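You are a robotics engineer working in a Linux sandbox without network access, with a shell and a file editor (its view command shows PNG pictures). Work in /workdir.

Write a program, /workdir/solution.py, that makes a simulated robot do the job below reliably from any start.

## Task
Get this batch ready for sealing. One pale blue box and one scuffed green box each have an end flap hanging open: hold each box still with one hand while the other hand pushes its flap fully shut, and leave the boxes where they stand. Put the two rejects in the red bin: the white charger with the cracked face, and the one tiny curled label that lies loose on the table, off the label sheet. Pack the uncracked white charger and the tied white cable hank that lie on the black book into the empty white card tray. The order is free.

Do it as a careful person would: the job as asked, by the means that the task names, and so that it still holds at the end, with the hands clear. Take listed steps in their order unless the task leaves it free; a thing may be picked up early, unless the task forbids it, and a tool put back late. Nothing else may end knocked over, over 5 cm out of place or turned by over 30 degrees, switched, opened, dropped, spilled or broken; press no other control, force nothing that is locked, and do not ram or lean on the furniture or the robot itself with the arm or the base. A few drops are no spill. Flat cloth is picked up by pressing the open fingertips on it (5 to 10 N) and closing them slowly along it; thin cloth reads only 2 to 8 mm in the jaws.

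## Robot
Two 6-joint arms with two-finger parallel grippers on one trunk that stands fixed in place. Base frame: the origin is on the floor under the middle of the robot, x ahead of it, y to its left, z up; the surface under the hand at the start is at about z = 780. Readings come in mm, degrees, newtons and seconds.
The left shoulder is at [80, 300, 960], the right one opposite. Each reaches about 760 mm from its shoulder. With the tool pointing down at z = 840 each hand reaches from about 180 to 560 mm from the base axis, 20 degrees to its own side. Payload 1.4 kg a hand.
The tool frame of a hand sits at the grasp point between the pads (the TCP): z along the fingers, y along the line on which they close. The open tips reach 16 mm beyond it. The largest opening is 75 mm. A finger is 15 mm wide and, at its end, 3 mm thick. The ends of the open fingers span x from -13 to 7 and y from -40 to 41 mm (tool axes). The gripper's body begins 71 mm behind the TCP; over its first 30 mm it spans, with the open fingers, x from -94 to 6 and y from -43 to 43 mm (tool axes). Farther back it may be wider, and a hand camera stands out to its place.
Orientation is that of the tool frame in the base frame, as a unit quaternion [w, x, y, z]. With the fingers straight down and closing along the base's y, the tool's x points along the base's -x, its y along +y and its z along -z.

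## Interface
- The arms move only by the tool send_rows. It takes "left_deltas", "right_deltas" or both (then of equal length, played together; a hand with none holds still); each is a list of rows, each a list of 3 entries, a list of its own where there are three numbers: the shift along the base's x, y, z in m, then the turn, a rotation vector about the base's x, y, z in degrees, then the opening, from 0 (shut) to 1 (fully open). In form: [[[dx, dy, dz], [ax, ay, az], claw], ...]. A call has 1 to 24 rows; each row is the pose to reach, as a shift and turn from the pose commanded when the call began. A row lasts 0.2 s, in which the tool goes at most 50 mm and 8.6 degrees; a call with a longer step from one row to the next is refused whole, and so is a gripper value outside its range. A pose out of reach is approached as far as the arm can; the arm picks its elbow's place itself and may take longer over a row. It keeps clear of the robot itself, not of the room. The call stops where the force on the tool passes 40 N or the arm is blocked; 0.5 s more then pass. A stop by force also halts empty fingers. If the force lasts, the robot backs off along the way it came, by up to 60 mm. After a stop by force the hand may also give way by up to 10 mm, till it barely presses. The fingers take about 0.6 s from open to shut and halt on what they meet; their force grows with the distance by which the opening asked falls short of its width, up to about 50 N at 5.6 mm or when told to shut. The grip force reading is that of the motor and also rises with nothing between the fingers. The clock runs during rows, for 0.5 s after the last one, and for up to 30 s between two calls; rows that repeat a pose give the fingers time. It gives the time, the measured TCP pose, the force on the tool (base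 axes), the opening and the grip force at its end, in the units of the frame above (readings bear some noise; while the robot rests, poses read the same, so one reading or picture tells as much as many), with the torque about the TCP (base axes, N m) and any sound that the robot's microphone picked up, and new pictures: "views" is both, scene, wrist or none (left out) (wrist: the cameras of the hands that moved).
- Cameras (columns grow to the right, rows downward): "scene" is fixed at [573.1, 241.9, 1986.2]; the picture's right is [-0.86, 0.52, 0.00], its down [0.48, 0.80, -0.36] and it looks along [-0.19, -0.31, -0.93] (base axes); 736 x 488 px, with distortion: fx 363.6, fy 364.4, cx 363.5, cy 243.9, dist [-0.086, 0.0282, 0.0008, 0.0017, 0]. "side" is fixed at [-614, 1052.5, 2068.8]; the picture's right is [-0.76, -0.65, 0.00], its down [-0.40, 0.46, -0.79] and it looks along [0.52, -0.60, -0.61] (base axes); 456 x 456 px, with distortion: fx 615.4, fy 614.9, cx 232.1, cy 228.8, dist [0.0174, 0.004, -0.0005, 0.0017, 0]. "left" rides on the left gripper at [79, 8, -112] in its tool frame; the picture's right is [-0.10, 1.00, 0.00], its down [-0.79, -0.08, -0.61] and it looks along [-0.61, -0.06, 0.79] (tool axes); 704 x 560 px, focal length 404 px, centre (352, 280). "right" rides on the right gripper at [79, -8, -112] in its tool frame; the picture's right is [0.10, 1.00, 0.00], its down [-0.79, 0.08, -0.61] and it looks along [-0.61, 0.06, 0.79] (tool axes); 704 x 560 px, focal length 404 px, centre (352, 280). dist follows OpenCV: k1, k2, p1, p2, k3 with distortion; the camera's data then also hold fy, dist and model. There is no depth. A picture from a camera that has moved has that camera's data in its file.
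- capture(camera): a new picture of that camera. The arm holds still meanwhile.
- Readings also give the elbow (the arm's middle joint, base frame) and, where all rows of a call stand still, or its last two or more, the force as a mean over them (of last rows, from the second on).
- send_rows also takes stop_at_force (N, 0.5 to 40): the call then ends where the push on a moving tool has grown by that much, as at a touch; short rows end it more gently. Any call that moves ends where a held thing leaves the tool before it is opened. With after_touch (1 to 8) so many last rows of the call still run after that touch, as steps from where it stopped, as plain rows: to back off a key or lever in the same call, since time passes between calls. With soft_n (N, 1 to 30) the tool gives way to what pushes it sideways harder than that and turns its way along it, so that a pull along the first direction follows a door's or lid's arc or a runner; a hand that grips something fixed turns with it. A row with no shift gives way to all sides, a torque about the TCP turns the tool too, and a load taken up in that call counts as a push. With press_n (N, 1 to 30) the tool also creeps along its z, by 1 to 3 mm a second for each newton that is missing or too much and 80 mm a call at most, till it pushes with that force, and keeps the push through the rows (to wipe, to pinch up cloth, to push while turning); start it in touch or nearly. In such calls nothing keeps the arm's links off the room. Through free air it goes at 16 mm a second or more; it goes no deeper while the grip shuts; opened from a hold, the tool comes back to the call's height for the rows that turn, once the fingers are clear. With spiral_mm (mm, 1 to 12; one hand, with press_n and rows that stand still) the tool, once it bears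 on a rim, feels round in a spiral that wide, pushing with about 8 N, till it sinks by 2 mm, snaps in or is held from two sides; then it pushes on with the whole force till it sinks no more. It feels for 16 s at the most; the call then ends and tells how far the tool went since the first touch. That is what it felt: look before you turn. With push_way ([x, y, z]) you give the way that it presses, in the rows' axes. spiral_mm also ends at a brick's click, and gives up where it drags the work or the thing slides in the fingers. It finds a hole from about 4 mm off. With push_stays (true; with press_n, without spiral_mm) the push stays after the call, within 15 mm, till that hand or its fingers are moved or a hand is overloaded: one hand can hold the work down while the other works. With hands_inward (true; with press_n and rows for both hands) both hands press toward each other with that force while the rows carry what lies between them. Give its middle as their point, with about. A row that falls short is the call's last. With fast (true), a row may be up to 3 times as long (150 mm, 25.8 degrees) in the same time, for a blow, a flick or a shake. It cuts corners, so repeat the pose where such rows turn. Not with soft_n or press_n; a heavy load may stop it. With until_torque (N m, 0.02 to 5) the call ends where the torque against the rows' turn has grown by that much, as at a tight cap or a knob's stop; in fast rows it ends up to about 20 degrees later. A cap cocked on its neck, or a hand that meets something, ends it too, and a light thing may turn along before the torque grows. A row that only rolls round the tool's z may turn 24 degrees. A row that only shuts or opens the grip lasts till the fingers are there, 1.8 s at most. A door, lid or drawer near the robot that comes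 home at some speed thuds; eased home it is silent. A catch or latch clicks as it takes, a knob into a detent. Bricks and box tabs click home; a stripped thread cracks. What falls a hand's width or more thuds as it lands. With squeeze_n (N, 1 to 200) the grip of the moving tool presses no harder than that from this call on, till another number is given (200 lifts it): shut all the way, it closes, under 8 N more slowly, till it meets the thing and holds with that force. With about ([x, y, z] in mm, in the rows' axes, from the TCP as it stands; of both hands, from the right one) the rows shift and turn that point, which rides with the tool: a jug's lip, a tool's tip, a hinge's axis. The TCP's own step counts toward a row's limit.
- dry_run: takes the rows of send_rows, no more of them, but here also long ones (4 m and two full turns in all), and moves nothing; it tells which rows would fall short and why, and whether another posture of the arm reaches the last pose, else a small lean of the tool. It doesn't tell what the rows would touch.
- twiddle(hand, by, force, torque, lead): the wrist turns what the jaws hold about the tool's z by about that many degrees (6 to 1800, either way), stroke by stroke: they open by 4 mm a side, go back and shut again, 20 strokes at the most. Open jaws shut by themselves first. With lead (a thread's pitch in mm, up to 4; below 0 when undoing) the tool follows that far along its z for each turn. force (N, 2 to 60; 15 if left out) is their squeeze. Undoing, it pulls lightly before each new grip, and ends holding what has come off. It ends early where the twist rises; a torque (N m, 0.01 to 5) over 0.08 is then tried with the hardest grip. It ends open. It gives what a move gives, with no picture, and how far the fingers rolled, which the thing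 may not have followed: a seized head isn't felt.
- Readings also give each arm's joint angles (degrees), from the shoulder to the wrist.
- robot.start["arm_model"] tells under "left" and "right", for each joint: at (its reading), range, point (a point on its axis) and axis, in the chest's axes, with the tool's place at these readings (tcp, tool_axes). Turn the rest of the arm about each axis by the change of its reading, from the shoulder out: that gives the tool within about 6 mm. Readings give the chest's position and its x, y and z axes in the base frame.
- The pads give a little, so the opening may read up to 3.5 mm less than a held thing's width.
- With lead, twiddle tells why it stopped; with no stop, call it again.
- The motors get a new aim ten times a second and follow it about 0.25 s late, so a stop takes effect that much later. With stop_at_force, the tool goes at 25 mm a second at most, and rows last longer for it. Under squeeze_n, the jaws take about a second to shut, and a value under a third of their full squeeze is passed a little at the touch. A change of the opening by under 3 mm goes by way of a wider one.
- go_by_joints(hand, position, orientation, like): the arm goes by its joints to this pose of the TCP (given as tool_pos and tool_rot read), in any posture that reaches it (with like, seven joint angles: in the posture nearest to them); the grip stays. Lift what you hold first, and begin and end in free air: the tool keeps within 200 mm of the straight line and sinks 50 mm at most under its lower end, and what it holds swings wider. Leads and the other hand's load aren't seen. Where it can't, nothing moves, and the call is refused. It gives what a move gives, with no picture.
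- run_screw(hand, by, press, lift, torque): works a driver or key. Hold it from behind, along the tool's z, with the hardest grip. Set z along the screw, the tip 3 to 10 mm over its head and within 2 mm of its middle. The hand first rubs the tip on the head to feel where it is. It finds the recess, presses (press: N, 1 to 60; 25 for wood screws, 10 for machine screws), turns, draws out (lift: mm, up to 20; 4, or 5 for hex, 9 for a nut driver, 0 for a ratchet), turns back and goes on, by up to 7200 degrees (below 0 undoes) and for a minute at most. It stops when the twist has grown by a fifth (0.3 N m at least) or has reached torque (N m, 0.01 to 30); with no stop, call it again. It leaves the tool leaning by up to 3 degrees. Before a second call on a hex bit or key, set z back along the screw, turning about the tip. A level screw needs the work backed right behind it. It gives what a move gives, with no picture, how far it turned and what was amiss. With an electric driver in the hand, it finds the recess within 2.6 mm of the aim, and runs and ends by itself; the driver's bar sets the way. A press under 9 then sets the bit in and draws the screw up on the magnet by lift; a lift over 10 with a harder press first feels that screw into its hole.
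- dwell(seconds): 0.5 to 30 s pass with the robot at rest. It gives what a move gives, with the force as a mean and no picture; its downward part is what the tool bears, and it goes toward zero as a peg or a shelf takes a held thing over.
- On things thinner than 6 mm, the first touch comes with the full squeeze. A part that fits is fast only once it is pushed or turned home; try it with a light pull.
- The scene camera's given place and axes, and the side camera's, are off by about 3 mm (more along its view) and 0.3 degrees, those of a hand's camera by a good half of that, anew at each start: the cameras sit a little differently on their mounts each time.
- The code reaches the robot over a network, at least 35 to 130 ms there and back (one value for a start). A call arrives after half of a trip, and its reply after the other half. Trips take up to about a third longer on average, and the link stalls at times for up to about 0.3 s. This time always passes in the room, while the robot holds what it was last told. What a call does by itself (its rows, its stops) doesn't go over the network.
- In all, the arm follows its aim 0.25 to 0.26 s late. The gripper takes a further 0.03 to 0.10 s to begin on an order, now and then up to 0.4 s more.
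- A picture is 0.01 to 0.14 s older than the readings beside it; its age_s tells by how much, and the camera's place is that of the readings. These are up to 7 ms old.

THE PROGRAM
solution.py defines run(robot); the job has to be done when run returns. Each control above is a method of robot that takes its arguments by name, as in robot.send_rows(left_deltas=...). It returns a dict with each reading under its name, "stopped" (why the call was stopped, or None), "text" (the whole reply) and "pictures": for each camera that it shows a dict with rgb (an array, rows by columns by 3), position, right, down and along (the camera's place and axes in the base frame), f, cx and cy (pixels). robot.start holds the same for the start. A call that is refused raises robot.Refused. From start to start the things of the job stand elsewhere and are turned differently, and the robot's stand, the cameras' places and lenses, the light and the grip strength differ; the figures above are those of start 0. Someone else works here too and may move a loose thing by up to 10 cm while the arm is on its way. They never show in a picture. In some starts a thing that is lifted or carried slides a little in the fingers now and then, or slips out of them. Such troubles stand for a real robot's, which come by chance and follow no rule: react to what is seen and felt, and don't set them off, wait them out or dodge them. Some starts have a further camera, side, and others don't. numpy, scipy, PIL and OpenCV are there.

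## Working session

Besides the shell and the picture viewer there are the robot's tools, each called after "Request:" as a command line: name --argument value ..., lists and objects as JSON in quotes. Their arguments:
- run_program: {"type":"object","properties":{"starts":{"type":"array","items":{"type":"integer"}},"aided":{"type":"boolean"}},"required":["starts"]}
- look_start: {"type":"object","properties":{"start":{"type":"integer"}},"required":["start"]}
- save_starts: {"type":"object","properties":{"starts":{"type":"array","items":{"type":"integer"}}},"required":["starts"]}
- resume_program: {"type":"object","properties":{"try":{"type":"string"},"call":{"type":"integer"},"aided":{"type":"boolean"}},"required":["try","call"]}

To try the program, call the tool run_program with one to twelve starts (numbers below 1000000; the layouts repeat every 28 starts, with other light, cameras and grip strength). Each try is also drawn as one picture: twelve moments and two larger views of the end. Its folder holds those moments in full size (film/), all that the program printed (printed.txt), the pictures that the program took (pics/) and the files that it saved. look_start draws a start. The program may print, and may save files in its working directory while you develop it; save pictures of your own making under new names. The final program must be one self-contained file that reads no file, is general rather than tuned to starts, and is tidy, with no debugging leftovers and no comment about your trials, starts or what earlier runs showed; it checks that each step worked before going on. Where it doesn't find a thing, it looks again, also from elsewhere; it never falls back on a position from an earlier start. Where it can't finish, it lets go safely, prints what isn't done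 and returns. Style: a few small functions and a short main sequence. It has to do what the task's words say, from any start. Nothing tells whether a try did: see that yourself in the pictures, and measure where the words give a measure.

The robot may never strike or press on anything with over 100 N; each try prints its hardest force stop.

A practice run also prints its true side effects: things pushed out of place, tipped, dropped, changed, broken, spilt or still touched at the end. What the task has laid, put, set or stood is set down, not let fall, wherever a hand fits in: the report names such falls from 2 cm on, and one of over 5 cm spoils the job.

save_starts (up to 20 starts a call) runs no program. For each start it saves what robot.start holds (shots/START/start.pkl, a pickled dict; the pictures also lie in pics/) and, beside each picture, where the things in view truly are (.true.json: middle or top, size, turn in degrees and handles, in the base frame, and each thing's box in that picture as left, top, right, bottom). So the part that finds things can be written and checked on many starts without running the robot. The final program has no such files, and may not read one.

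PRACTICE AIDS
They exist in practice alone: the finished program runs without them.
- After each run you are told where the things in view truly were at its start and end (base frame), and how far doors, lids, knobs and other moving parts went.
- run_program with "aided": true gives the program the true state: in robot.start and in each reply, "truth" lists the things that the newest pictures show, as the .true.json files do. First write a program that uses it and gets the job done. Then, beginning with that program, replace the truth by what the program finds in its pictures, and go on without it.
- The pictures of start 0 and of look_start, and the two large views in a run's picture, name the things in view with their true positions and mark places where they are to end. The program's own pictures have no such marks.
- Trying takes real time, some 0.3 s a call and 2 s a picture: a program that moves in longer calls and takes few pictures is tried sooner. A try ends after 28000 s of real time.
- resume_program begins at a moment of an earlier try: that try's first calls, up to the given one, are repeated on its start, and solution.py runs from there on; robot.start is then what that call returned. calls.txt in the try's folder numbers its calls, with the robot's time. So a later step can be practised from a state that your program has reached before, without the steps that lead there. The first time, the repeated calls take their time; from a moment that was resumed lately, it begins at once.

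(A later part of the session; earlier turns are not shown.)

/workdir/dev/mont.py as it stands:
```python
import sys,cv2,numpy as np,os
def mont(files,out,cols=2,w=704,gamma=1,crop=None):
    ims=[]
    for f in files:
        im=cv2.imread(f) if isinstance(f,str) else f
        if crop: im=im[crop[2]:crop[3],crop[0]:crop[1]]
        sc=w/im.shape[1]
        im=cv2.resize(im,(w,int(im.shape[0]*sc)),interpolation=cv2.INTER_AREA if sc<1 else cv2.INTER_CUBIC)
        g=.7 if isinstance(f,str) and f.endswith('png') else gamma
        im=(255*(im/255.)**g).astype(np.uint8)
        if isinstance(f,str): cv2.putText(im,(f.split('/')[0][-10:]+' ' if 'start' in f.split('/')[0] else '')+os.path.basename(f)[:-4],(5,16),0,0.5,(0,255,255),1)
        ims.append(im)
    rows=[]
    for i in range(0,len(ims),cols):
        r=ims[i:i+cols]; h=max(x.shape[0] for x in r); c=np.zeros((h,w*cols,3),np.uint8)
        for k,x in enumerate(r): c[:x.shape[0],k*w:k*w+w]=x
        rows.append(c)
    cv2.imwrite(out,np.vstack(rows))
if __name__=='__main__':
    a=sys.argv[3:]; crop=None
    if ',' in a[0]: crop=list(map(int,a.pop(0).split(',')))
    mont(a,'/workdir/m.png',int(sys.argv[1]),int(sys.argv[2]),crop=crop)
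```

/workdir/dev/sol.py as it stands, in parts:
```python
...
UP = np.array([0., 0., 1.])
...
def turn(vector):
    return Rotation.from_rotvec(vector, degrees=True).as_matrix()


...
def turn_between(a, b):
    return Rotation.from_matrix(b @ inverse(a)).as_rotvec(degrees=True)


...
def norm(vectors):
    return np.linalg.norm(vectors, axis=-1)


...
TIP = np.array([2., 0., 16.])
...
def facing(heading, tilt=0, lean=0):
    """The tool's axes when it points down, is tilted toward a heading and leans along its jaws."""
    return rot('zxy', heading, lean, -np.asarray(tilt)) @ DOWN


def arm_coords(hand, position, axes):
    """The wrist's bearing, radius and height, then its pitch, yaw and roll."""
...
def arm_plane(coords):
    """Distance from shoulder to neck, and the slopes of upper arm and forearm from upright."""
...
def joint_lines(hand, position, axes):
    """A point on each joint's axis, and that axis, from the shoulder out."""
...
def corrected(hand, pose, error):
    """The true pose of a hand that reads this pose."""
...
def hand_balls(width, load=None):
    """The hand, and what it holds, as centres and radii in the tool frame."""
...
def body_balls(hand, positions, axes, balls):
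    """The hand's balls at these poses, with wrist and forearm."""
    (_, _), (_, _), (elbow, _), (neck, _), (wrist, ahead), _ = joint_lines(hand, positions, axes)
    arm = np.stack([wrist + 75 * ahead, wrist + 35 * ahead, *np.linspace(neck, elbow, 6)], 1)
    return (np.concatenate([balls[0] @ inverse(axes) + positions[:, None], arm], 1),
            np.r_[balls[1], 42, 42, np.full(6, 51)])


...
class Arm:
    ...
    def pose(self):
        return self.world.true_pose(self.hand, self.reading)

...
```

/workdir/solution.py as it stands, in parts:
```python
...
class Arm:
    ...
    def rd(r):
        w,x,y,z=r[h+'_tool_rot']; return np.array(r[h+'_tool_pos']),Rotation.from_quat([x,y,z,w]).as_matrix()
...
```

Request:
resume_program --try "013_start4" --call 2

```text
start 4: the program ran to its end; ended at 63 s after 32 calls; force stops 1, the hardest at 46 N; side effects: none; picture: runs/020_start4/film.png
truly, at the start (base frame, mm): unsealed speaker box middle [570.0, -210.0, 811.0], turned -90.0 degrees; flap of the unsealed speaker box middle [479.0, -210.0, 801.0], turned to 51.4 degrees (shut 0.0, open 70.0); scuffed charger box middle [420.0, -40.0, 799.0], turned 0.0 degrees; flap of the scuffed charger box middle [420.0, -128.0, 802.0], turned to 47.6 degrees (shut 0.0, open 70.0); cracked wall charger middle [532.0, -370.0, 793.0], turned -15.0 degrees; reject bin top [502.0, -577.0, 784.0], turned 144.0 degrees; curled stray label middle [480.0, -350.0, 780.0], turned -90.0 degrees; wall charger middle [596.0, 219.0, 806.0], turned -74.0 degrees; card tray inside top [578.0, 36.0, 782.0], turned -159.0 degrees; tied cable hank middle [515.0, 207.0, 801.0], turned -169.0 degrees; curled stray label end middle [474.0, -350.0, 784.0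], turned to -64.0 degrees (shut 0.0, open 90.0); tally book middle [550.0, 270.0, 786.0], turned 0.0 degrees; pocket speaker middle [576.0, -210.0, 805.0], turned -90.0 degrees; rear flap of the scuffed charger box middle [420.0, 34.0, 796.0], turned to 0.0 degrees (shut 0.0, open 70.0); reject bin middle [502.0, -577.0, 842.0], turned 144.0 degrees; flap of the sealed charger box marked b middle [698.0, -319.0, 799.0], turned to 0.0 degrees (shut 0.0, open 70.0)
truly, at the end (base frame, mm): unsealed speaker box middle [570.0, -210.0, 811.0], turned -90.0 degrees; flap of the unsealed speaker box middle [479.0, -210.0, 801.0], turned to 51.4 degrees (shut 0.0, open 70.0); scuffed charger box middle [420.0, -40.0, 799.0], turned 0.0 degrees; flap of the scuffed charger box middle [420.0, -128.0, 802.0], turned to 47.6 degrees (shut 0.0, open 70.0); cracked wall charger middle [532.0, -370.0, 793.0], turned -15.0 degrees; reject bin top [502.0, -577.0, 784.0], turned 144.0 degrees; curled stray label middle [480.0, -350.0, 780.0], turned -90.0 degrees; wall charger middle [596.0, 219.0, 806.0], turned -74.0 degrees; card tray inside top [578.0, 36.0, 782.0], turned -159.0 degrees; tied cable hank middle [515.0, 207.0, 801.0], turned -169.0 degrees; curled stray label end middle [474.0, -350.0, 784.0], turned to -64.0 degrees (shut 0.0, open 90.0); pocket speaker middle [576.0, -210.0, 805.0], turned -90.0 degrees; tally book middle [550.0, 270.0, 786.0], turned 0.0 degrees; flap of the sealed charger box marked c middle [702.0, -321.0, 832.0], turned to 0.0 degrees (shut 0.0, open 70.0); flap of the sealed charger box marked b middle [698.0, -319.0, 799.0], turned to 0.0 degrees (shut 0.0, open 70.0); reject bin middle [502.0, -577.0, 842.0], turned 144.0 degrees
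truly, parts that move: flap of the unsealed speaker box turns from 0 (shut) to 70 (open) degrees: 51.4 at the start, 51.4 to 51.4 on the way, 51.4 at the end; flap of the scuffed charger box turns from 0 (shut) to 70 (open) degrees: 47.6 at the start, 47.6 to 47.6 on the way, 47.6 at the end; curled stray label end turns from 0 (shut) to 90 (open) degrees: -64 at the start, -64 to -64 on the way, -64 at the end; rear flap of the scuffed charger box turns from 0 (shut) to 70 (open) degrees: 0 at the start, 0 to 0 on the way, 0 at the end; flap of the sealed charger box marked b turns from 0 (shut) to 70 (open) degrees: 0 at the start, 0 to 0 on the way, 0 at the end; seal end of the sealed speaker box marked f turns from 0 (shut) to 90 (open) degrees: 90 at the start, 90 to 90 on the way, 90 at the end; flap of the sealed charger box marked c turns from 0 (shut) to 70 (open) degrees: 0 at the start, 0 to 0 on the way, 0 at the end
ag [ -2.6   1.2 -18.2] [ 1.1  2.1 -0.6] [-0.4, 0.2, 6.8] [-0.13, 0.03, 0.06] (False, None)
up [ 384.9 -300.7  799.2] lag [ 5.1  0.7 -2.2] [ 0.7  0.  -0.5] [-1.0, -0.2, -1.9] [-0.06, 0.0, 0.05] (False, None)
up [ 387.  -300.8  818.8] lag [ 3.   0.8 -1.8] [ 0.7  0.2 -0.5] [-0.2, -0.1, -2.3] [-0.06, -0.02, 0.04] (False, None)
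up [ 387.4 -301.7  839.1] lag [ 2.6  1.7 -2.1] [ 0.7  0.2 -0.3] [-0.1, 1.1, -2.5] [-0.04, -0.02, 0.01] (False, None)
air [ 420.5 -281.6  839.5] lag [-0.5  1.6 -4.5] [ 0.   0.6 -0.1] [3.5, 0.0, -0.3] [0.0, 0.04, 0.0] (False, None)
air [ 421.1 -281.3  822.4] lag [ -1.1   1.3 -12.4] [ 0.1  1.5 -0.1] [0.2, -0.6, 1.3] [0.02, 0.05, 0.02] (False, None)
press [ 422.9 -281.4  798.6] lag [ -2.9   1.4 -13.6] [ 0.   1.7 -0.1] [-1.3, 0.1, 5.1] [0.01, 0.1, -0.02] (False, None)
press [ 422.6 -280.8  797.6] lag [ -2.6   0.8 -27.6] [ 0.3  2.2 -0. ] [-11.1, 0.1, 22.9] [-0.15, 0.21, -0.06] (False, None)
press [ 421.5 -281.2  798.8] lag [ -1.5   1.2 -43.8] [0.8 2.3 0.1] [-1.8, 0.7, 4.4] [-0.04, 0.07, -0.05] (False, 'stopped in row 4 (right hand): the force on the tool passed its limit at 46 N (the readings are from after the stop); the commanded pose is now the measured one')
wait [ 421.7 -281.1  798.9] lag [ -1.7   1.1 -43.9] [ 0.7  2.3 -0. ] [-1.9, -0.9, 5.4] [0.03, 0.16, 0.03] (False, None)
var [ 421.3 -286.8  799.1] lag [ -1.   -0.9 -40.1] [0.2 2.7 0.4] [-3.5, 1.6, 0.3] [0.06, -0.07, -0.06] (False, None)
var [ 420.3 -282.   799.1] lag [ -9.5   2.6 -42.8] [0.4 3.1 0. ] [3.0, -0.6, 0.0] [0.11, 0.04, 0.08] (False, None)
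var [ 422.8 -285.7  800.6] lag [ -0.9   0.9 -38.2] [ 1.   1.9 -0.2] [-2.0, 0.5, -0.8] [-0.06, -0.04, -0.01] (False, None)
var [ 417.8 -278.4  799.5] lag [ -4.8   4.8 -39.6] [1.4 2.3 0.6] [4.8, 0.0, -2.0] [-0.02, 0.09, 0.0] (False, None)
var [ 414.6 -288.8  802.9] lag [ -0.8   0.4 -40.2] [ 0.9  2.3 -0.2] [-1.2, 0.8, 0.7] [-0.08, -0.03, 0.01] (False, None)
up [ 424.  -282.   799.1] lag [ -4.    2.  -44.1] [ 0.5  2.6 -0.1] [0.4, -0.5, 3.2] [0.02, 0.1, 0.07] (False, None)
up [ 416.9 -281.7  808.1] lag [  3.1   1.7 -33.1] [ 0.7  1.4 -0.3] [-0.9, -0.2, -2.2] [-0.01, -0.06, 0.06] (False, None)
up [ 417.9 -281.1  827.6] lag [  2.1   1.1 -32.6] [ 0.6  1.4 -0.2] [0.7, -0.7, -1.7] [-0.01, -0.06, 0.05] (False, None)
up [ 417.5 -280.3  846.1] lag [  2.5   0.3 -31.1] [ 0.7  1.4 -0.3] [-0.4, -1.6, -1.9] [-0.01, -0.05, 0.02] (False, None)
up [ 418.2 -281.   866.9] lag [  1.8   1.  -31.9] [ 0.6  1.5 -0.2] [0.6, -0.3, -2.9] [-0.03, -0.06, 0.0] (False, None)
```

```bash
cd /workdir; cat runs/020_start4/printed.txt | cut -c1-150
```

```text
air [ 391.2 -300.9  850. ] lag [ -1.2   0.9 -13. ] [-0.2  1.8  0. ] [0.8, 0.6, 2.1] [0.05, 0.04, 0.01] (False, None)
air [ 391.4 -301.1  824.2] lag [ -1.4   1.1 -12.2] [-0.2  1.8  0.1] [0.4, -0.6, 1.9] [0.02, 0.02, 0.01] (False, None)
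press [ 392.6 -300.7  798.8] lag [ -2.6   0.7 -11.8] [-0.2  1.8  0. ] [0.6, -0.2, 1.4] [0.0, 0.04, -0.01] (False, None)
press [ 392.7 -300.9  795.3] lag [ -2.7   0.9 -23.3] [-0.2  1.8  0. ] [-0.6, 0.1, 8.4] [0.01, 0.05, 0.02] (False, None)
press [ 392.9 -300.9  794.4] lag [ -2.9   0.9 -37.4] [-0.2  1.8  0. ] [-1.7, 0.2, 17.0] [-0.06, 0.19, 0.02] (False, None)
wait [ 392.9 -300.9  794.4] lag [ -2.9   0.9 -37.4] [-0.2  1.8  0. ] [-2.0, -0.1, 16.2] [-0.05, 0.1, 0.02] (False, None)
var [ 392.8 -300.4  794.2] lag [ -2.6   9.4 -40.9] [ 2.6  1.2 -0.2] [0.0, 0.0, 20.3] [-0.32, 0.12, 0.02] (False, None)
var [ 394.  -300.2  794.3] lag [  2.6  -1.6 -34.5] [-0.9  0.9 -0.1] [-3.7, 0.8, 13.5] [0.24, -0.09, -0.02] (False, None)
var [ 392.5 -300.1  794.3] lag [ -5.9   5.9 -38.4] [ 1.7  1.9 -0.5] [0.5, -0.3, 19.6] [-0.11, 0.27, 0.03] (False, None)
var [ 391.9 -301.7  794.8] lag [ -7.8  -3.1 -31.8] [-0.3  3.   0.9] [-2.9, 1.8, 13.5] [-0.14, 0.13, -0.09] (False, None)
var [ 392.8 -299.   794.4] lag [  6.4   3.5 -34.7] [ 0.4 -0.3  0.3] [-4.0, -0.4, 15.7] [-0.01, 0.08, -0.06] (False, None)
up [ 392.7 -301.5  794.4] lag [ -2.7   1.5 -37.4] [ 1.1  2.1 -0.7] [-1.2, 1.2, 16.2] [-0.21, 0.15, 0.0] (False, None)
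up [ 392.6 -301.2  795.2] lag [ -2.6   1.2 -18.2] [ 1.1  2.1 -0.6] [-0.4, 0.2, 6.8] [-0.13, 0.03, 0.06] (False, None)
up [ 384.9 -300.7  799.2] lag [ 5.1  0.7 -2.2] [ 0.7  0.  -0.5] [-1.0, -0.2, -1.9] [-0.06, 0.0, 0.05] (False, None)
up [ 387.  -300.8  818.8] lag [ 3.   0.8 -1.8] [ 0.7  0.2 -0.5] [-0.2, -0.1, -2.3] [-0.06, -0.02, 0.04] (False, None)
up [ 387.4 -301.7  839.1] lag [ 2.6  1.7 -2.1] [ 0.7  0.2 -0.3] [-0.1, 1.1, -2.5] [-0.04, -0.02, 0.01] (False, None)
air [ 420.5 -281.6  839.5] lag [-0.5  1.6 -4.5] [ 0.   0.6 -0.1] [3.5, 0.0, -0.3] [0.0, 0.04, 0.0] (False, None)
air [ 421.1 -281.3  822.4] lag [ -1.1   1.3 -12.4] [ 0.1  1.5 -0.1] [0.2, -0.6, 1.3] [0.02, 0.05, 0.02] (False, None)
press [ 422.9 -281.4  798.6] lag [ -2.9   1.4 -13.6] [ 0.   1.7 -0.1] [-1.3, 0.1, 5.1] [0.01, 0.1, -0.02] (False, None)
press [ 422.6 -280.8  797.6] lag [ -2.6   0.8 -27.6] [ 0.3  2.2 -0. ] [-11.1, 0.1, 22.9] [-0.15, 0.21, -0.06] (False, None)
press [ 421.5 -281.2  798.8] lag [ -1.5   1.2 -43.8] [0.8 2.3 0.1] [-1.8, 0.7, 4.4] [-0.04, 0.07, -0.05] (False, 'stopped in row 4 (right hand): the f
wait [ 421.7 -281.1  798.9] lag [ -1.7   1.1 -43.9] [ 0.7  2.3 -0. ] [-1.9, -0.9, 5.4] [0.03, 0.16, 0.03] (False, None)
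var [ 421.3 -286.8  799.1] lag [ -1.   -0.9 -40.1] [0.2 2.7 0.4] [-3.5, 1.6, 0.3] [0.06, -0.07, -0.06] (False, None)
var [ 420.3 -282.   799.1] lag [ -9.5   2.6 -42.8] [0.4 3.1 0. ] [3.0, -0.6, 0.0] [0.11, 0.04, 0.08] (False, None)
var [ 422.8 -285.7  800.6] lag [ -0.9   0.9 -38.2] [ 1.   1.9 -0.2] [-2.0, 0.5, -0.8] [-0.06, -0.04, -0.01] (False, None)
var [ 417.8 -278.4  799.5] lag [ -4.8   4.8 -39.6] [1.4 2.3 0.6] [4.8, 0.0, -2.0] [-0.02, 0.09, 0.0] (False, None)
var [ 414.6 -288.8  802.9] lag [ -0.8   0.4 -40.2] [ 0.9  2.3 -0.2] [-1.2, 0.8, 0.7] [-0.08, -0.03, 0.01] (False, None)
up [ 424.  -282.   799.1] lag [ -4.    2.  -44.1] [ 0.5  2.6 -0.1] [0.4, -0.5, 3.2] [0.02, 0.1, 0.07] (False, None)
up [ 416.9 -281.7  808.1] lag [  3.1   1.7 -33.1] [ 0.7  1.4 -0.3] [-0.9, -0.2, -2.2] [-0.01, -0.06, 0.06] (False, None)
up [ 417.9 -281.1  827.6] lag [  2.1   1.1 -32.6] [ 0.6  1.4 -0.2] [0.7, -0.7, -1.7] [-0.01, -0.06, 0.05] (False, None)
up [ 417.5 -280.3  846.1] lag [  2.5   0.3 -31.1] [ 0.7  1.4 -0.3] [-0.4, -1.6, -1.9] [-0.01, -0.05, 0.02] (False, None)
up [ 418.2 -281.   866.9] lag [  1.8   1.  -31.9] [ 0.6  1.5 -0.2] [0.6, -0.3, -2.9] [-0.03, -0.06, 0.0] (False, None)
```

```bash
cd /workdir/dev; cat > k1.py <<'E'
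from sol import *
import pickle
from scipy.optimize import least_squares
np.set_printoptions(precision=2,suppress=True,linewidth=200)
out=pickle.load(open('../runs/020_start4/k.pkl','rb'))
def jac(h,pose): return np.array([np.r_[np.cross(a,(pose[0]-p)/1000),a] for p,a in joint_lines(h,*pose)]).T
segs=[out[:20],out[21:]]; h='right'
def res(x):
    r=[]
    for k,s in enumerate(segs):
        off=x[6+6*k:12+6*k]
        for _,cmd,rd,F,M,*_ in s:
            J=jac(h,rd); d=np.r_[(cmd[0]+off[:3]-rd[0])/1000,np.radians(turn_between(rd[1],cmd[1]@turn(off[3:])))]
            w=-np.linalg.solve(J.T,x[:6]*np.linalg.solve(J,d))
            r.append((w-np.r_[F,M])*(1,1,1,15,15,15))
    return np.concatenate(r)
f=least_squares(res,np.r_[80,80,80,20,10,10,np.zeros(6*len(segs))]); print(f.x,np.sqrt(np.diag(np.linalg.inv(f.jac.T@f.jac)))[:6]*f.fun.std(),f.fun.reshape(-1,6).std(0))
print(f.fun.reshape(-1,6)[:20,:3].T)
K=f.x[:6]
for p,hd,t in (((390,-300,797),0,0),((420,-280,795),0,35),((571,-233,857),-105,0),((550,-119,856),75,45),((516,-110,857),60,25),((426,55,830),75,0)):
    hh='left' if p[1]>0 else 'right'; J=jac(hh,(np.array(p,float),facing(hd,t))); C=J@np.diag(1/K)@J.T
    d=C@np.r_[0,0,-12,0,0,0]; print(p,t,'offset',d[:3]*1000,np.degrees(d[3:]),'plain 20mm',np.linalg.solve(C,np.r_[0,0,-.02,0,0,0])[:3])
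E
python3 k1.py
```

```text
[ -0.45  27.61   7.91  11.22   5.9    5.58 -29.21   4.42 -17.58  -0.35   4.37  -0.81 -12.45  13.26  29.26  -0.67   0.1   -2.32] [4.87 2.97 2.66 0.98 2.41 5.01] [2.03 0.68 3.7  0.87 4.11 0.46]
[[ -0.39  -1.25  -1.97  -1.54  -1.21  -0.91  -1.8    0.86  -2.54  -0.33   1.79  -2.51  -2.17   0.97   1.43   2.37  -1.81  -1.46  -0.48   6.04]
 [ -0.59   0.63   0.22  -0.08  -0.19   0.11  -0.05  -0.8    0.27  -1.49   0.45  -1.22  -0.21   0.2    0.1   -1.1   -0.04   0.43  -0.33  -0.37]
 [  1.9    2.24   3.04  -0.82  -5.65  -4.85  -7.63  -2.91  -7.69  -4.02  -3.91  -4.87  -0.64   4.84   4.73   4.87   0.26   2.1   -0.46 -10.29]]
(390, -300, 797) 0 offset [-105.66    0.    -84.52] [ 0.   19.24  0.  ] plain 20mm [ 1.09 -0.   -5.19]
(420, -280, 795) 35 offset [-213.36  -13.09 -165.08] [-2.17 37.34  0.21] plain 20mm [  3.41   0.09 -11.49]
(571, -233, 857) 0 offset [-119.85  -20.07 -216.74] [-6.66 35.92  0.  ] plain 20mm [-16.65  -0.81  -6.53]
(550, -119, 856) 45 offset [-162.72  -56.1  -268.24] [-16.21  41.12  -3.36] plain 20mm [-1.84  1.09 -3.72]
(516, -110, 857) 25 offset [-152.79  -63.35 -231.55] [-15.89  37.06  -0.71] plain 20mm [-2.77 -0.41 -3.93]
(426, 55, 830) 0 offset [-124.58   83.28 -171.54] [19.72 26.18  0.  ] plain 20mm [-0.71  0.38 -3.91]
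```

```bash
cd /workdir/dev; cat > k2.py <<'E'
from sol import *
import pickle
np.set_printoptions(precision=2,suppress=True,linewidth=200)
out=pickle.load(open('../runs/020_start4/k.pkl','rb'))
def jac(h,pose): return np.array([np.r_[np.cross(a,(pose[0]-p)/1000),a] for p,a in joint_lines(h,*pose)]).T
def qs(pose):
    c=arm_coords('right',*pose); r,u,f=arm_plane(c); return np.array([c[0],u,f-u,180-c[3]-f,c[4],c[5]])
for t,cmd,rd,F,M,q,*_ in out[:20]:
    print(t[:3],qs(cmd)-qs(rd),-jac('right',rd).T@np.r_[F,M],qs(rd).round(1)[1:4],q[1:2]+q[3:5])
E
python3 k2.py
```

```text
air [ 0.24  2.61 -0.44 -0.35 -0.24 -0.24] [-0.21  0.7   0.64  0.08 -0.15 -0.02] [26.6 87.9 63.7] [26.5, 101.7, 49.8]
air [ 0.29  2.67 -0.76 -0.08 -0.24 -0.17] [0.19 0.63 0.47 0.01 0.08 0.04] [29.2 90.5 58.5] [29.2, 104.3, 44.8]
pre [ 0.21  2.55 -0.71 -0.   -0.24 -0.21] [ 0.08  0.49  0.43  0.05  0.03 -0.  ] [32.3 92.2 53.7] [32.3, 106.0, 39.9]
pre [ 0.24  4.09 -0.15 -2.11 -0.24 -0.24] [-0.05  2.48  1.14 -0.5  -0.03  0.01] [32.8 92.4 53. ] [32.8, 106.2, 39.2]
pre [ 0.24  6.06  0.43 -4.65 -0.24 -0.24] [-0.09  4.85  2.03 -1.22  0.02  0.01] [32.9 92.4 52.9] [32.9, 106.2, 39.1]
wai [ 0.24  6.06  0.43 -4.65 -0.24 -0.24] [ 0.02  4.64  1.87 -1.17  0.06  0.02] [32.9 92.4 52.9] [32.9, 106.2, 39.1]
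var [ 0.28  6.25  1.22 -6.23  2.54 -0.57] [-0.02  6.23  3.38 -0.78  0.26  0.02] [32.2 93.5 51.5] [32.2, 107.3, 37.8]
var [ 0.13  5.7  -0.29 -4.5  -0.89 -0.21] [-0.25  3.72  0.85 -1.45 -0.28 -0.03] [35.7 88.3 57.2] [35.6, 102.2, 43.4]
var [ 0.08  5.88  1.36 -5.38  1.7  -0.71] [ 0.07  5.93  3.42 -0.62  0.26  0.09] [30.5 96.1 48.6] [30.4, 109.9, 34.9]
var [-0.26  5.38  0.39 -2.82 -0.18  1.2 ] [-0.5   3.6   1.09 -1.25 -0.08 -0.15] [31.7 94.2 51. ] [31.6, 108.1, 37.2]
var [ 0.37  5.56  0.17 -6.03  0.38 -0.05] [ 0.19  4.17  1.05 -1.58  0.18 -0.02] [32.5 93.1 52. ] [32.3, 107.0, 38.2]
up [-0.36  6.28  0.08 -4.29  1.15 -0.35] [-0.4   4.72  2.14 -1.01  0.07 -0.03] [32.7 92.7 52.5] [32.7, 106.4, 38.8]
up [-0.39  3.6  -0.71 -0.84  1.15 -0.2 ] [-0.13  2.03  0.97 -0.37  0.12  0.06] [32.6 92.7 52.7] [32.6, 106.4, 39.0]
up [-0.26  1.18 -1.4   0.22  0.69 -0.2 ] [ 0.02 -0.74 -0.69 -0.16  0.09  0.06] [32.5 92.2 55.3] [32.4, 106.0, 41.6]
up [-0.24  0.96 -1.04  0.31  0.69 -0.22] [-0.01 -0.71 -0.45  0.07  0.07  0.04] [30.3 90.4 59.1] [30.3, 104.1, 45.4]
up [-0.09  0.91 -0.85  0.17  0.69 -0.26] [-0.37 -0.76 -0.47  0.1  -0.15 -0.04] [28.3 88.3 63.1] [28.3, 102.1, 49.4]
air [ 0.29  0.94 -0.16 -0.13 -0.17 -0.37] [0.06 0.28 1.2  0.7  0.03 0.  ] [  9.2 120.2  15. ] [9.1, 134.0, 1.3]
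air [ 0.15  2.62 -0.35 -0.79  0.06 -0.32] [0.2  0.42 0.39 0.13 0.08 0.03] [ 11.9 122.5   9.2] [11.9, 136.4, -4.7]
pre [ 0.25  2.77 -0.38 -0.66 -0.09 -0.37] [-0.04  1.44  0.73  0.17 -0.01 -0.03] [ 16.7 124.1   2.6] [16.6, 137.8, -11.0]
pre [-0.02  5.93 -0.36 -3.39  0.31 -0.25] [-0.19  5.84  1.3  -0.12  0.13  0.04] [ 16.8 124.7   1.5] [16.7, 138.5, -12.3]
```

```bash
cd /workdir/dev; cat > k3.py <<'E'
from sol import *
np.set_printoptions(precision=1,suppress=True,linewidth=200)
def jac(h,pose): return np.array([np.r_[np.cross(a,(pose[0]-p)/1000),a] for p,a in joint_lines(h,*pose)]).T
for K in (np.array([80,75,80,15,8,8]),np.array([80,80,80,10,10,10])):
  for p,hd,t in (((390,-300,797),0,0),((420,-280,795),0,35),((546,-184,857),-90,0),((571,-233,857),-105,0),((550,-119,856),75,45),((516,-110,857),60,25),((426,55,830),75,0)):
    hh='left' if p[1]>0 else 'right'; R=facing(hd,t); J=jac(hh,(np.array(p,float),R)); C=J@np.diag(1/K)@J.T
    w=np.r_[0,0,-12,np.cross(R@TIP/1000,(0,0,-12))]
    d=C@w; print(p,t,'offset',d[:3]*1000,np.degrees(d[3:]),'plain 25mm',np.linalg.solve(C,np.r_[0,0,-.025,0,0,0])[:3],(np.linalg.solve(C,np.r_[0,0,-.025,0,0,0])[3:]).round(2)*100)
E
python3 k3.py
```

```text
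(390, -300, 797) 0 offset [ -8.4   0.  -20.9] [0.  2.1 0. ] plain 25mm [ -2.5   0.  -15.4] [  -0. -116.    0.]
(420, -280, 795) 35 offset [-45.3  -2.1 -38.4] [-0.4 10.5  0.2] plain 25mm [  7.6   0.2 -32.7] [   8. -331.    7.]
(546, -184, 857) 0 offset [-17.  -14.  -49.6] [-4.9  6.3  0. ] plain 25mm [-87.8 -13.  -29.8] [  464. -2248.  -388.]
(571, -233, 857) 0 offset [-19.7 -11.9 -52.6] [-4.1  7.3  0. ] plain 25mm [-135.7   -6.6  -41.5] [  343. -3458.  -572.]
(550, -119, 856) 45 offset [-26.8 -23.8 -66.8] [-8.2  9.2 -2.8] plain 25mm [-22.2   0.2 -14. ] [ 277. -641. -413.]
(516, -110, 857) 25 offset [-27.1 -15.7 -51.9] [-4.8  8.1 -0.6] plain 25mm [-29.4  -8.7 -17.1] [ 358. -868. -164.]
(426, 55, 830) 0 offset [-14.9  20.7 -40.1] [6.4 3.8 0. ] plain 25mm [-14.2   7.6 -13.9] [-299. -431.   69.]
(390, -300, 797) 0 offset [ -3.5   0.  -20.7] [0.  0.9 0. ] plain 25mm [ -0.7   0.  -14.6] [ -0. -36.   0.]
(420, -280, 795) 35 offset [-54.4  -2.9 -41.6] [-0.6 12.8  0.1] plain 25mm [  9.7   0.4 -31.6] [   1. -219.    3.]
(546, -184, 857) 0 offset [-17.5 -11.8 -46.7] [-4.1  6.3  0. ] plain 25mm [-85.  -12.6 -28.1] [  439. -2135.  -376.]
(571, -233, 857) 0 offset [-20.7  -9.8 -49.7] [-3.4  7.4  0. ] plain 25mm [-132.3   -6.4  -39.4] [  328. -3323.  -557.]
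(550, -119, 856) 45 offset [-34.  -21.6 -64.7] [-7.3 10.8 -2.2] plain 25mm [-20.1  -0.2 -13. ] [ 245. -558. -354.]
(516, -110, 857) 25 offset [-31.7 -16.3 -50.5] [-4.8  9.1 -0.5] plain 25mm [-27.6  -8.3 -15.8] [ 324. -783. -145.]
(426, 55, 830) 0 offset [-16.4  19.  -37.8] [5.8 4.2 0. ] plain 25mm [-12.7   6.8 -12.9] [-255. -359.   62.]
```

```bash
cd /workdir; sed -n '/> shut_flap blue/,/ 343 /p' runs/013_start6/log.txt | grep -v '  look\|  best' | cut -c1-150 | awk 'NR<=24 || (NR>=32 && NR<=38)'; python3 dev/mont.py 2 736 runs/013_start6/film/*0[6].png runs/013_start6/v292.jpg 2>/dev/null; ls runs/013_start6/film
```

```text
> shut_flap blue box @274
   276 550.3 l 28 [102.5 561.3 978.4] err [3.8 2.5 8.1] 1.3 F [1.4 3.3 3.8] w 37.7  
   277 551.1 l 1 [102.5 561.3 978.4] err [-1.  -1.4  0.7] 0.4 F [1.  3.3 1.4] w 37.7  
   278 555.3 r 18 [ 104.1 -559.6  978.2] err [ 0.2 -4.   0. ] 0.6 F [ 0.6 -3.7  0.9] w 53.2  
  plan_push left blue box [ 446.9 -200.3  829. ] head -50 tilt 45 lean 20 w 0 cost 14 slack 22 0.7s
  plan_hold right blue box [ 552.4 -211.5  864.5] head 75 tilt 40 lean 0 w 24 cost 13 slack 17 1.7s
  plan_hold right blue box [ 527.4 -210.1  865. ] head -75 tilt -0 lean 0 w 24 cost 5 slack 11 0.2s
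  plan_push left blue box [ 448.3 -198.9  829.3] head -80 tilt 35 lean 30 w 0 cost 15 slack 28 0.9s
  plan_hold right blue box [ 526.1 -210.2  865. ] head -90 tilt -0 lean 0 w 24 cost 7 slack 11 0.6s
  plan_push right blue box [ 448.6 -207.1  830.9] head -90 tilt -0 lean 30 w 0 cost 10 slack 15 0.8s
  plan_hold left blue box [ 521.6 -180.4  863.1] head -60 tilt 50 lean 0 w 24 cost 38 slack 2 0.2s
  plan_hold left blue box [ 477.7 -198.8  863.1] head -45 tilt 50 lean -0 w 24 cost 13 slack 20 0.1s
  plan_push right blue box [ 447.4 -227.   828.4] head -20 tilt 30 lean 40 w 0 cost 62 slack 7 5.0s
  plan_hold left blue box [ 491.7 -181.8  863.1] head -45 tilt 50 lean -0 w 24 cost 14 slack 24 0.2s
  plan_push left blue box [ 444.7 -201.9  827.4] head -60 tilt 40 lean 40 w 0 cost 14 slack 23 0.9s
   281 578.5 l 51 [ 328.7 -180.   871.1] err [-1.7 -2.   8. ] 1.4 F [ 0.1 -0.7  1.8] w 0.0  
   282 579.2 l 1 [ 328.7 -180.   871.1] err [ 0.2  1.5 -2.9] 0.3 F [-1.1  5.8  0.8] w 0.0  
> hold_down right blue box @283
  plan_hold right blue box [ 524.3 -209.8  865. ] head -90 tilt -0 lean 0 w 24 cost 5 slack 11 0.4s
   285 588.6 r 26 [ 545.4 -207.8  932.3] err [-1.   2.9  4.2] 1.1 F [0.8 0.  1.1] w 24.2  
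   287 592.9 r 2 [ 524.  -210.1  865. ] err [3.1 1.3 3.4] 0.5 F [1.  0.7 1.9] w 24.2  
   288 593.7 r 1 [ 524.  -210.1  865. ] err [-0.5  0.4 -2.9] 0.2 F [2.4 0.3 1.3] w 24.2  
   290 599.4 r 14 [ 523.4 -209.5  861.7] err [ 0.7  1.6 -7. ] 1.6 F [ 5.1 -1.2 12.6] w 24.4 G 
   291 600.2 l 2 [ 379.7 -202.9  801.1] err [-50.   24.6  67.1] 0.7 F [-0.9  2.1 -0.3] w 0.0  ['left hand out of reach, approached as far as the arm c
   299 611.8 l 1 [ 444.8 -202.4  827.4] err [-2.7 -0.6 -2.2] 0.7 F [-5.5  9.4  0.4] w 0.0 G 
   300 612.5 l 1 [ 444.8 -202.4  827.4] err [-2.2 -1.  -2.3] 0.7 F [-5.   5.7  0.2] w 0.0 G 
   301 613.4 l 1 [ 444.8 -202.4  827.4] err [-1.8 -1.1 -1.4] 0.5 F [-0.4 -3.2  0.6] w 0.0 G 
   302 614.2 l 1 [ 444.8 -202.4  827.4] err [-1.5 -0.8 -1.6] 0.5 F [-1.1  0.6 -0.7] w 0.0 G 
   303 615.1 l 1 [ 451.8 -202.3  827.4] err [-2.4  0.7 -0.5] 0.3 F [-7.4  8.1  0.7] w 0.0 G 
   304 615.9 l 1 [ 451.8 -202.3  827.4] err [-0.3  0.6 -0.8] 0.4 F [-11.2  15.2   1. ] w 0.0 G ['heard: thud']
   305 616.9 l 1 [ 427.8 -202.6  832.4] err [16.7  8.8 -8.1] 1.7 F [  5.5 -10.8  -3.3] w 0.0  
00_0s.png
01_60s.png
02_120s.png
03_168s.png
04_237s.png
05_340s.png
06_572s.png
07_794s.png
08_979s.png
09_1095s.png
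10_1219s.png
11_1376s.png
```

```bash
cd /workdir/dev; cat > k4.py <<'E'
from sol import *
np.set_printoptions(precision=1,suppress=True,linewidth=200)
STIFF=(80,80,80,12,10,10)
def pressed(hand,pose,force=12):
    tip=pose[0]+pose[1]@TIP
    bends=[np.degrees(np.cross(tip-point,-force*UP)@axis/1000/k) for (point,axis),k in zip(joint_lines(hand,*pose),STIFF)]
    return corrected(hand,pose,np.r_[bends,np.zeros(11)])
def gap(L,R,wl=0,wr=24):
    a,ra=body_balls('left',L[0][None],L[1][None],hand_balls(wl)); b,rb=body_balls('right',R[0][None],R[1][None],hand_balls(wr))
    d=norm(a[0][:,None]-b[0][None])-ra[:,None]-rb[None]; i,j=np.unravel_index(d.argmin(),d.shape); return d.min().round(1),i-len(ra),j-len(rb),a[0][i],b[0][j]
R=(np.array([524,-208,855.]),facing(-90,0)); P=pressed('right',R); print(P[0]-R[0],turn_between(R[1],P[1]))
for p in ((328.7,-180,871),(379.7,-202.9,801),(444.8,-202.4,827.4),(428,-202,832)):
    L=(np.array(p),facing(-60,40,40)); print(gap(L,R),gap(L,P))
E
python3 k4.py; grep -A4 ' 291 \| 305 ' ../runs/013_start6/log.txt | cut -c1-260 | grep -v look
```

```text
[-19.9 -11.3 -41. ] [-3.8  6.   0.2]
(np.float64(30.6), np.int64(-8), np.int64(-1), array([ 222.3, -220.5, 1039.9]), array([ 276.3, -277.7, 1135.2])) (np.float64(25.6), np.int64(-8), np.int64(-1), array([ 222.3, -220.5, 1039.9]), array([ 287.7, -276.5, 1121.5]))
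(np.float64(72.7), np.int64(-8), np.int64(-2), array([ 276.7, -239.9,  972.3]), array([ 325.9, -272.6, 1127.2])) (np.float64(58.7), np.int64(-8), np.int64(-2), array([ 276.7, -239.9,  972.3]), array([ 336.1, -271.6, 1108.2]))
(np.float64(32.8), np.int64(-8), np.int64(-3), array([ 345.9, -234.5, 1001.4]), array([ 375.4, -267.5, 1119.2])) (np.float64(13.2), np.int64(-8), np.int64(-3), array([ 345.9, -234.5, 1001.4]), array([ 384.5, -266.6, 1095. ]))
(np.float64(34.4), np.int64(-8), np.int64(-3), array([ 328.1, -235.3, 1005.4]), array([ 375.4, -267.5, 1119.2])) (np.float64(16.3), np.int64(-8), np.int64(-2), array([ 328.1, -235.3, 1005.4]), array([ 336.1, -271.6, 1108.2]))
   291 600.2 l 2 [ 379.7 -202.9  801.1] err [-50.   24.6  67.1] 0.7 F [-0.9  2.1 -0.3] w 0.0  ['left hand out of reach, approached as far as the arm can: row 1 (row 1: the arm would meet the other arm; short by 4.0 mm and 1.0 degrees)']
   292 601.8 l 1 [ 379.7 -202.9  801.1] err [-0.9 -0.9  2.2] 0.9 F [ 0.4 -4.   0. ] w 0.0  
  best 293 blue box [ 411.2 -102.8 -113.3] 0.20 d [-113.5  103.7  -23.2] 2.0s
> push_home left blue box @293
--
   305 616.9 l 1 [ 427.8 -202.6  832.4] err [16.7  8.8 -8.1] 1.7 F [  5.5 -10.8  -3.3] w 0.0  
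   306 618.0 l 1 [ 427.8 -202.6  832.4] err [-1.2 -0.7 -0.2] 0.5 F [-3.   6.1 -1.7] w 0.0  
   307 621.3 l 2 [ 327.4 -181.   871.1] err [ 24.1 -15.4 -25.4] 1.0 F [ 2.1 -6.3 -2.3] w 0.0  ['left hand out of reach, approached as far as the arm can: row 14 (row 14: the arm would meet the other arm; short by 3.0 mm and 0.0 degrees)']
   308 622.1 l 1 [ 327.4 -181.   871.1] err [ 24.1 -15.4 -24.9] 1.0 F [ 1.9 -6.2 -2.1] w 0.0  ['left hand out of reach, approached as far as the arm can: row 1 (row 1: the arm would meet the other arm; short by 19.0 mm and 0.0 degrees)']
!! push_home left blue box the left hand does not get there
```

```bash
cd /workdir; for s in 1 7; do awk '/^ +2(1[0-9]|2[0-9]|3[0-9]|4[0-9]|5[0-9]) /{on=1} /^ +2[6-9][0-9] /{on=0} on' runs/013_start$s/log.txt | grep 'tray\|look\|^>' | cut -c1-125 | tail -42; echo; done
```

```text
  best 212 tray [576.4 136.6   3.3] 0.58 d [ 1.8 -0.2  0.3] 1.1s
  look 212 left True 0.98/41 jump [-1.3 -0.1 -1.3] 0.5
  best 215 tray [574.8 137.3   3.4] 0.63 d [0.4 1.3 0. ] 1.2s
  look 215 left True 0.81/43 jump [-0.8 -0.4  0.8] 0.2
  look 223 left True 0.94/50 jump [-0.4  1.6 -0.4] 0.4
> pick_up left hank tray @223
  look 226 left True 0.95/40 jump [-1.3 -1.7 -0. ] 0.4
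  look 229 left True 0.86/29 jump [-1.  -0.7 -0.1] 0.1
  look 238 left True 1.00/34 jump [-0.1  1.2 -0.4] 0.3
> set_down left tray @238
  plan_set_down left tray [570.6 102.7 802.4] head 3 tilt 25 lean 0 w 25 cost 13 slack 19 9.0s
  best 241 tray [572.4 134.7   3.3] 0.56 d [-0.7 -1.2  0. ] 1.1s
  look 241 left True 0.92/36 jump [0.1 0.8 0.1] 0.3
  best 243 tray [548.4 135.5   3.8] 0.40 d [-25.5  -0.2   0.1] 1.0s
  best 243 tray [573.9 135.7   3.7] 0.00 d [0. 0. 0.] 0.0s
  look 243 left True 0.85/20 jump [-0.2 -0.5 -0.3] 0.1
!! set_down left tray the tray is no longer where it was
> set_down left tray @245
  plan_set_down left tray [547.5 102.  800.5] head 4 tilt 20 lean 0 w 25 cost 10 slack 19 6.1s
  best 247 tray [574.  134.8   3.5] 0.66 d [25.1 -0.4 -0.1] 1.1s
  best 247 tray [548.9 135.1   3.6] 0.00 d [0. 0. 0.] 0.0s
  look 247 left True 0.98/60 jump [1.2 0.9 0.2] 0.3
  plan_set_down left tray [572.8 102.5 802.4] head 4 tilt 25 lean 0 w 25 cost 13 slack 19 8.4s
  best 249 tray [568.5 127.7  93.2] 0.41 d [-6.5 -7.9 89.6] 1.1s
  best 249 tray [575.  135.7   3.6] 0.00 d [0. 0. 0.] 0.0s
  look 249 left True 0.84/32 jump [-0.4  0.1 -0.2] 0.2
  plan_set_down left tray [601.7 134.4 804. ] head -87 tilt 25 lean 10 w 25 cost 24 slack 6 10.9s
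  best 252 tray [573.5 136.4   3.3] 0.61 d [  5.8   8.3 -89.9] 1.2s
  best 252 tray [567.7 128.1  93.2] 0.00 d [0. 0. 0.] 0.0s
  look 252 left True 0.94/84 jump [ 0.2 -0.   0.2] 0.4
  plan_set_down left tray [572.2 102.3 802.4] head 3 tilt 25 lean 0 w 25 cost 15 slack 17 11.0s
  best 257 tray [547.3 133.4   2.6] 0.42 d [-27.4  -2.1  -0.6] 1.2s
  best 257 tray [574.7 135.5   3.2] 0.00 d [0. 0. 0.] 0.0s
  look 257 left True 0.83/29 jump [-0.2  1.1 -0.5] 0.3
!! set_down left tray the tray does not show at one place
> set_down left tray @257
  plan_set_down left tray [546.  100.9 800.5] head 3 tilt 20 lean 0 w 25 cost 10 slack 20 6.4s
  best 259 tray [573.8 135.7   3.4] 0.63 d [26.3  1.6 -0.1] 1.1s
  best 259 tray [547.4 134.1   3.5] 0.00 d [0. 0. 0.] 0.0s
  look 259 left True 0.95/60 jump [0.8 0.2 0.2] 0.2
  plan_set_down left tray [572.6 102.6 802.4] head 4 tilt 25 lean 0 w 25 cost 13 slack 19 8.2s

  look 224 left True 0.85/41 jump [-0.2 -0.1  0.2] 0.2
  look 231 left True 0.96/55 jump [-0.1  0.9 -0.1] 0.2
> set_down left tray @231
  plan_set_down left tray [573.2  78.6 804.8] head -10 tilt 30 lean 0 w 25 cost 30 slack 47 10.6s
  best 234 tray [540.8 112.7  85.9] 0.41 d [-38.4   1.9  -0.3] 1.0s
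  best 234 tray [579.1 110.8  86.2] 0.00 d [0. 0. 0.] 0.0s
  look 234 left True 0.89/19 jump [ 1.2  0.3 -0.8] 0.3
  plan_set_down left tray [536.9  80.1 805.1] head -10 tilt 20 lean 0 w 25 cost 29 slack 34 11.4s
  best 237 tray [578.3 109.4  86. ] 0.62 d [37.5 -3.4 -0.2] 1.0s
  best 237 tray [540.8 112.8  86.3] 0.00 d [0. 0. 0.] 0.0s
  look 237 left True 0.94/49 jump [0.1 0.5 0.4] 0.2
  plan_set_down left tray [573.2  77.7 804.8] head -4 tilt 30 lean -0 w 25 cost 33 slack 45 10.6s
  best 240 tray [694.    2.9   7.6] 0.41 d [ 114.8 -107.6  -78.7] 1.1s
  best 240 tray [579.2 110.4  86.3] 0.00 d [0. 0. 0.] 0.0s
  look 240 left True 0.72/29 jump [ 0.2 -0.4 -0.7] 0.1
  plan_set_down left tray [673.7  31.5 819.4] head 7 tilt 55 lean -30 w 25 cost 42 slack 62 8.7s
  best 243 tray [716.6  -6.9   6.2] 0.41 d [22.4 -9.2 -1.1] 1.0s
  best 243 tray [694.2   2.3   7.3] 0.00 d [0. 0. 0.] 0.0s
  look 243 left True 0.73/22 jump [0.1 0.1 0. ] 0.1
!! set_down left tray the tray does not show at one place
> set_down left tray @243
  plan_set_down left tray [702.7  22.6 819.4] head 7 tilt 55 lean -30 w 25 cost 40 slack 33 4.8s
  best 245 tray [712.7  -3.3 -82.2] 0.49 d [ -2.5   4.3 -89.4] 1.1s
  best 245 tray [715.2  -7.7   7.3] 0.00 d [0. 0. 0.] 0.0s
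  look 245 left True 0.76/17 jump [ 0.   0.1 -0.4] 0.1
  plan_set_down left tray [679.3   5.2 819.4] head -80 tilt 55 lean 30 w 25 cost 44 slack 28 5.6s
  best 247 tray [702.7  18.  -82.1] 0.50 d [-10.6  23.7  -2.1] 1.1s
  best 247 tray [713.3  -5.6 -79.9] 0.00 d [ 0. -0.  0.] 0.0s
  look 247 left True 0.91/93 jump [-0.5  0.  -0.9] 0.2
  plan_set_down left tray [668.7  31.4 819.4] head -83 tilt 55 lean 30 w 25 cost 41 slack 41 8.5s
  best 250 tray [701.4  21.4 -82.8] 0.50 d [-0.7  2.5  0.1] 1.2s
  look 250 left True 0.88/91 jump [ 0.4  0.3 -0.5] 0.1
  best 253 tray [705.6  48.8 -83. ] 0.41 d [ 3.3 27.9 -0.2] 1.2s
  best 253 tray [702.4  20.9 -82.8] 0.00 d [0. 0. 0.] 0.0s
  look 253 left True 0.93/71 jump [ 0.5  0.8 -0. ] 0.1
!! set_down left tray the tray is no longer where it was
> set_down left tray @255
  plan_set_down left tray [673.2  59.6 819.4] head -83 tilt 55 lean 30 w 25 cost 41 slack 43 9.9s
  best 257 tray [703.5  24.9 -81.9] 0.38 d [ -3.2 -22.4   0.7] 1.0s
  look 257 left True 0.81/90 jump [-0.4  0.2 -0.6] 0.2
  best 260 tray [686.8 -15.9   4.8] 0.32 d [-20.8 -62.4  87.5] 1.1s
  look 260 left True 0.87/70 jump [0.3 0.6 0.7] 0.2
```

```bash
cd /workdir; grep -n 'best.* charger\|plan_grasp left charger' runs/013_start3/log.txt | grep -v cracked | head -9 | cut -c1-130; grep 'best.*hank\|plan_grasp left hank' runs/013_start4/log.txt | sed -n 4,22p | cut -c1-130; cd runs; python3 ../dev/mont.py 3 600 013_start3/v116.jpg 013_start3/v119.jpg 013_start4/v24[0-9].jpg 013_start4/v25[0-9].jpg; ls 013_start3/v11*.jpg 013_start4/v2[45]*.jpg
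```

```text
30:  best 8 charger [510.6 451.2  43.1] 0.61 d  1.0s
154:  plan_grasp left charger [508.9 453.  813. ] head -47 tilt 15 lean 0 w 66 cost 9 slack 14 0.2s
158:  best 110 charger [516.1 452.1 -46.1] 0.50 d [  5.5   1.  -89.2] 0.9s
159:  plan_grasp left charger [514.6 450.7 812.8] head 44 tilt 10 lean 0 w 66 cost 6 slack 14 0.2s
162:  best 112 charger [ 509.7  448.6 -134. ] 0.63 d [ -6.4  -3.5 -87.9] 0.9s
163:  plan_grasp left charger [507.9 450.4 813. ] head -44 tilt 15 lean 0 w 66 cost 7 slack 16 0.2s
167:  best 115 charger [ 511.8  452.1 -136.6] 0.49 d [ 2.1  3.4 -2.6] 0.9s
172:  best 119 charger [515.3 452.7 -47.3] 0.47 d [ 3.5  0.6 89.4] 0.6s
176:  plan_grasp left charger [513.8 451.3 812.8] head 43 tilt 10 lean 0 w 66 cost 6 slack 15 0.2s
  best 233 hank [517.3 208.2  11.3] 0.47 d [ 0.8 -0.2  0.6] 1.4s
  plan_grasp left hank [506.6 241.1 812.9] head -90 tilt 30 lean 0 w 38 cost 7 slack 8 0.3s
  best 242 hank [474.9 199.4  10.9] 0.42 d [-31.7 -37.9  10.9] 2.1s
  plan_grasp left hank [473.2 203.  803.9] head -79 tilt 30 lean 12 w 38 cost 19 slack 43 0.6s
  best 244 hank [479.6 222.9  14. ] 0.44 d [ 4.6 23.6  3.1] 2.5s
  plan_grasp left hank [478.6 226.7 812.9] head -76 tilt 30 lean 0 w 38 cost 3 slack 27 0.3s
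  best 246 hank [479.6 220.5  15. ] 0.38 d [ 0.  -2.5  1. ] 2.1s
  best 249 hank [479.6 223.1  18.2] 0.27 d [0.  2.6 3.2] 1.5s
  plan_grasp left hank [478.6 224.2 812.9] head -75 tilt 30 lean 0 w 38 cost 3 slack 28 0.3s
  best 253 hank [479.5 211.9  12.9] 0.35 d [-0.1 -8.6 -2.1] 1.9s
  best 255 hank [479.6 224.6  17.1] 0.46 d [0.1 4.2 2.1] 2.0s
  plan_grasp left hank [478.5 228.3 812.9] head -73 tilt 30 lean 0 w 38 cost 4 slack 29 0.3s
  best 257 hank [479.6 222.4  18.2] 0.37 d [-0.  -2.3  1.1] 2.3s
  best 259 hank [479.9 224.4  17.2] 0.48 d [ 0.3 -0.3  0.1] 2.3s
  plan_grasp left hank [478.8 228.1 812.9] head -73 tilt 30 lean 0 w 38 cost 4 slack 30 0.3s
  best 261 hank [479.7 220.4  15.1] 0.42 d [-0.3 -3.9 -2.1] 2.3s
  best 264 hank [479.8 225.2  15.9] 0.30 d [0.1 4.8 0.7] 1.4s
  plan_grasp left hank [478.6 224.2 812.9] head -75 tilt 30 lean 0 w 38 cost 3 slack 28 0.3s
  best 268 hank [479.6 213.2  16.4] 0.32 d [-0.  -7.2  1.3] 2.3s
013_start3/v110.jpg
013_start3/v112.jpg
013_start3/v115.jpg
013_start3/v119.jpg
013_start4/v242.jpg
013_start4/v244.jpg
013_start4/v246.jpg
013_start4/v249.jpg
013_start4/v253.jpg
013_start4/v255.jpg
013_start4/v257.jpg
013_start4/v259.jpg[ WARN:0@0.016] global loadsave.cpp:275 findDecoder imread_('013_start3/v116.jpg'): can't open/read file: check file path/integrity
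Traceback (most recent call last):
  File "/workdir/runs/../dev/mont.py", line 22, in <module>
    mont(a,'/workdir/m.png',int(sys.argv[1]),int(sys.argv[2]),crop=crop)
    ~~~~^^^^^^^^^^^^^^^^^^^^^^^^^^^^^^^^^^^^^^^^^^^^^^^^^^^^^^^^^^^^^^^^
  File "/workdir/runs/../dev/mont.py", line 7, in mont
    sc=w/im.shape[1]
         ^^^^^^^^
AttributeError: 'NoneType' object has no attribute 'shape'
```

View /workdir/m.png

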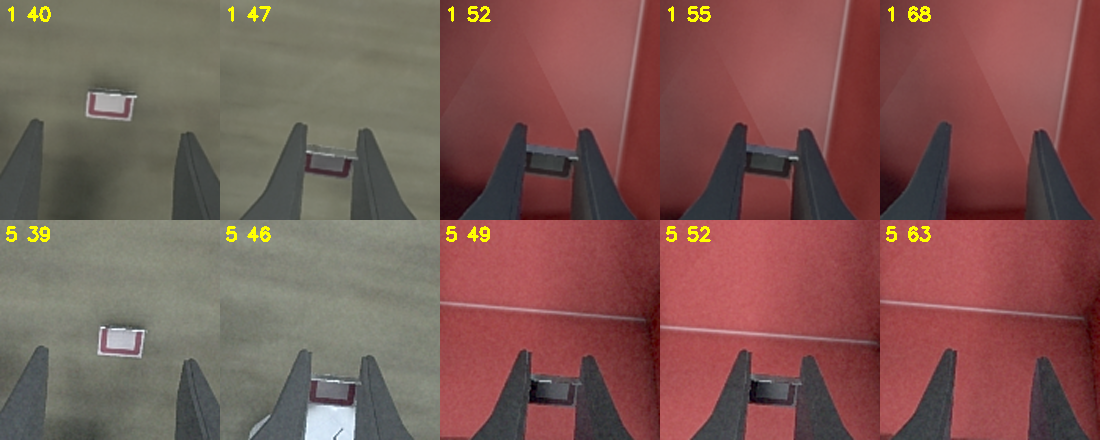

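```bash
cd /workdir/runs; python3 ../dev/mont.py 3 600 013_start3/v11[0259].jpg 013_start4/v24[2469].jpg 013_start4/v255.jpg
```

```text
(no output)
```

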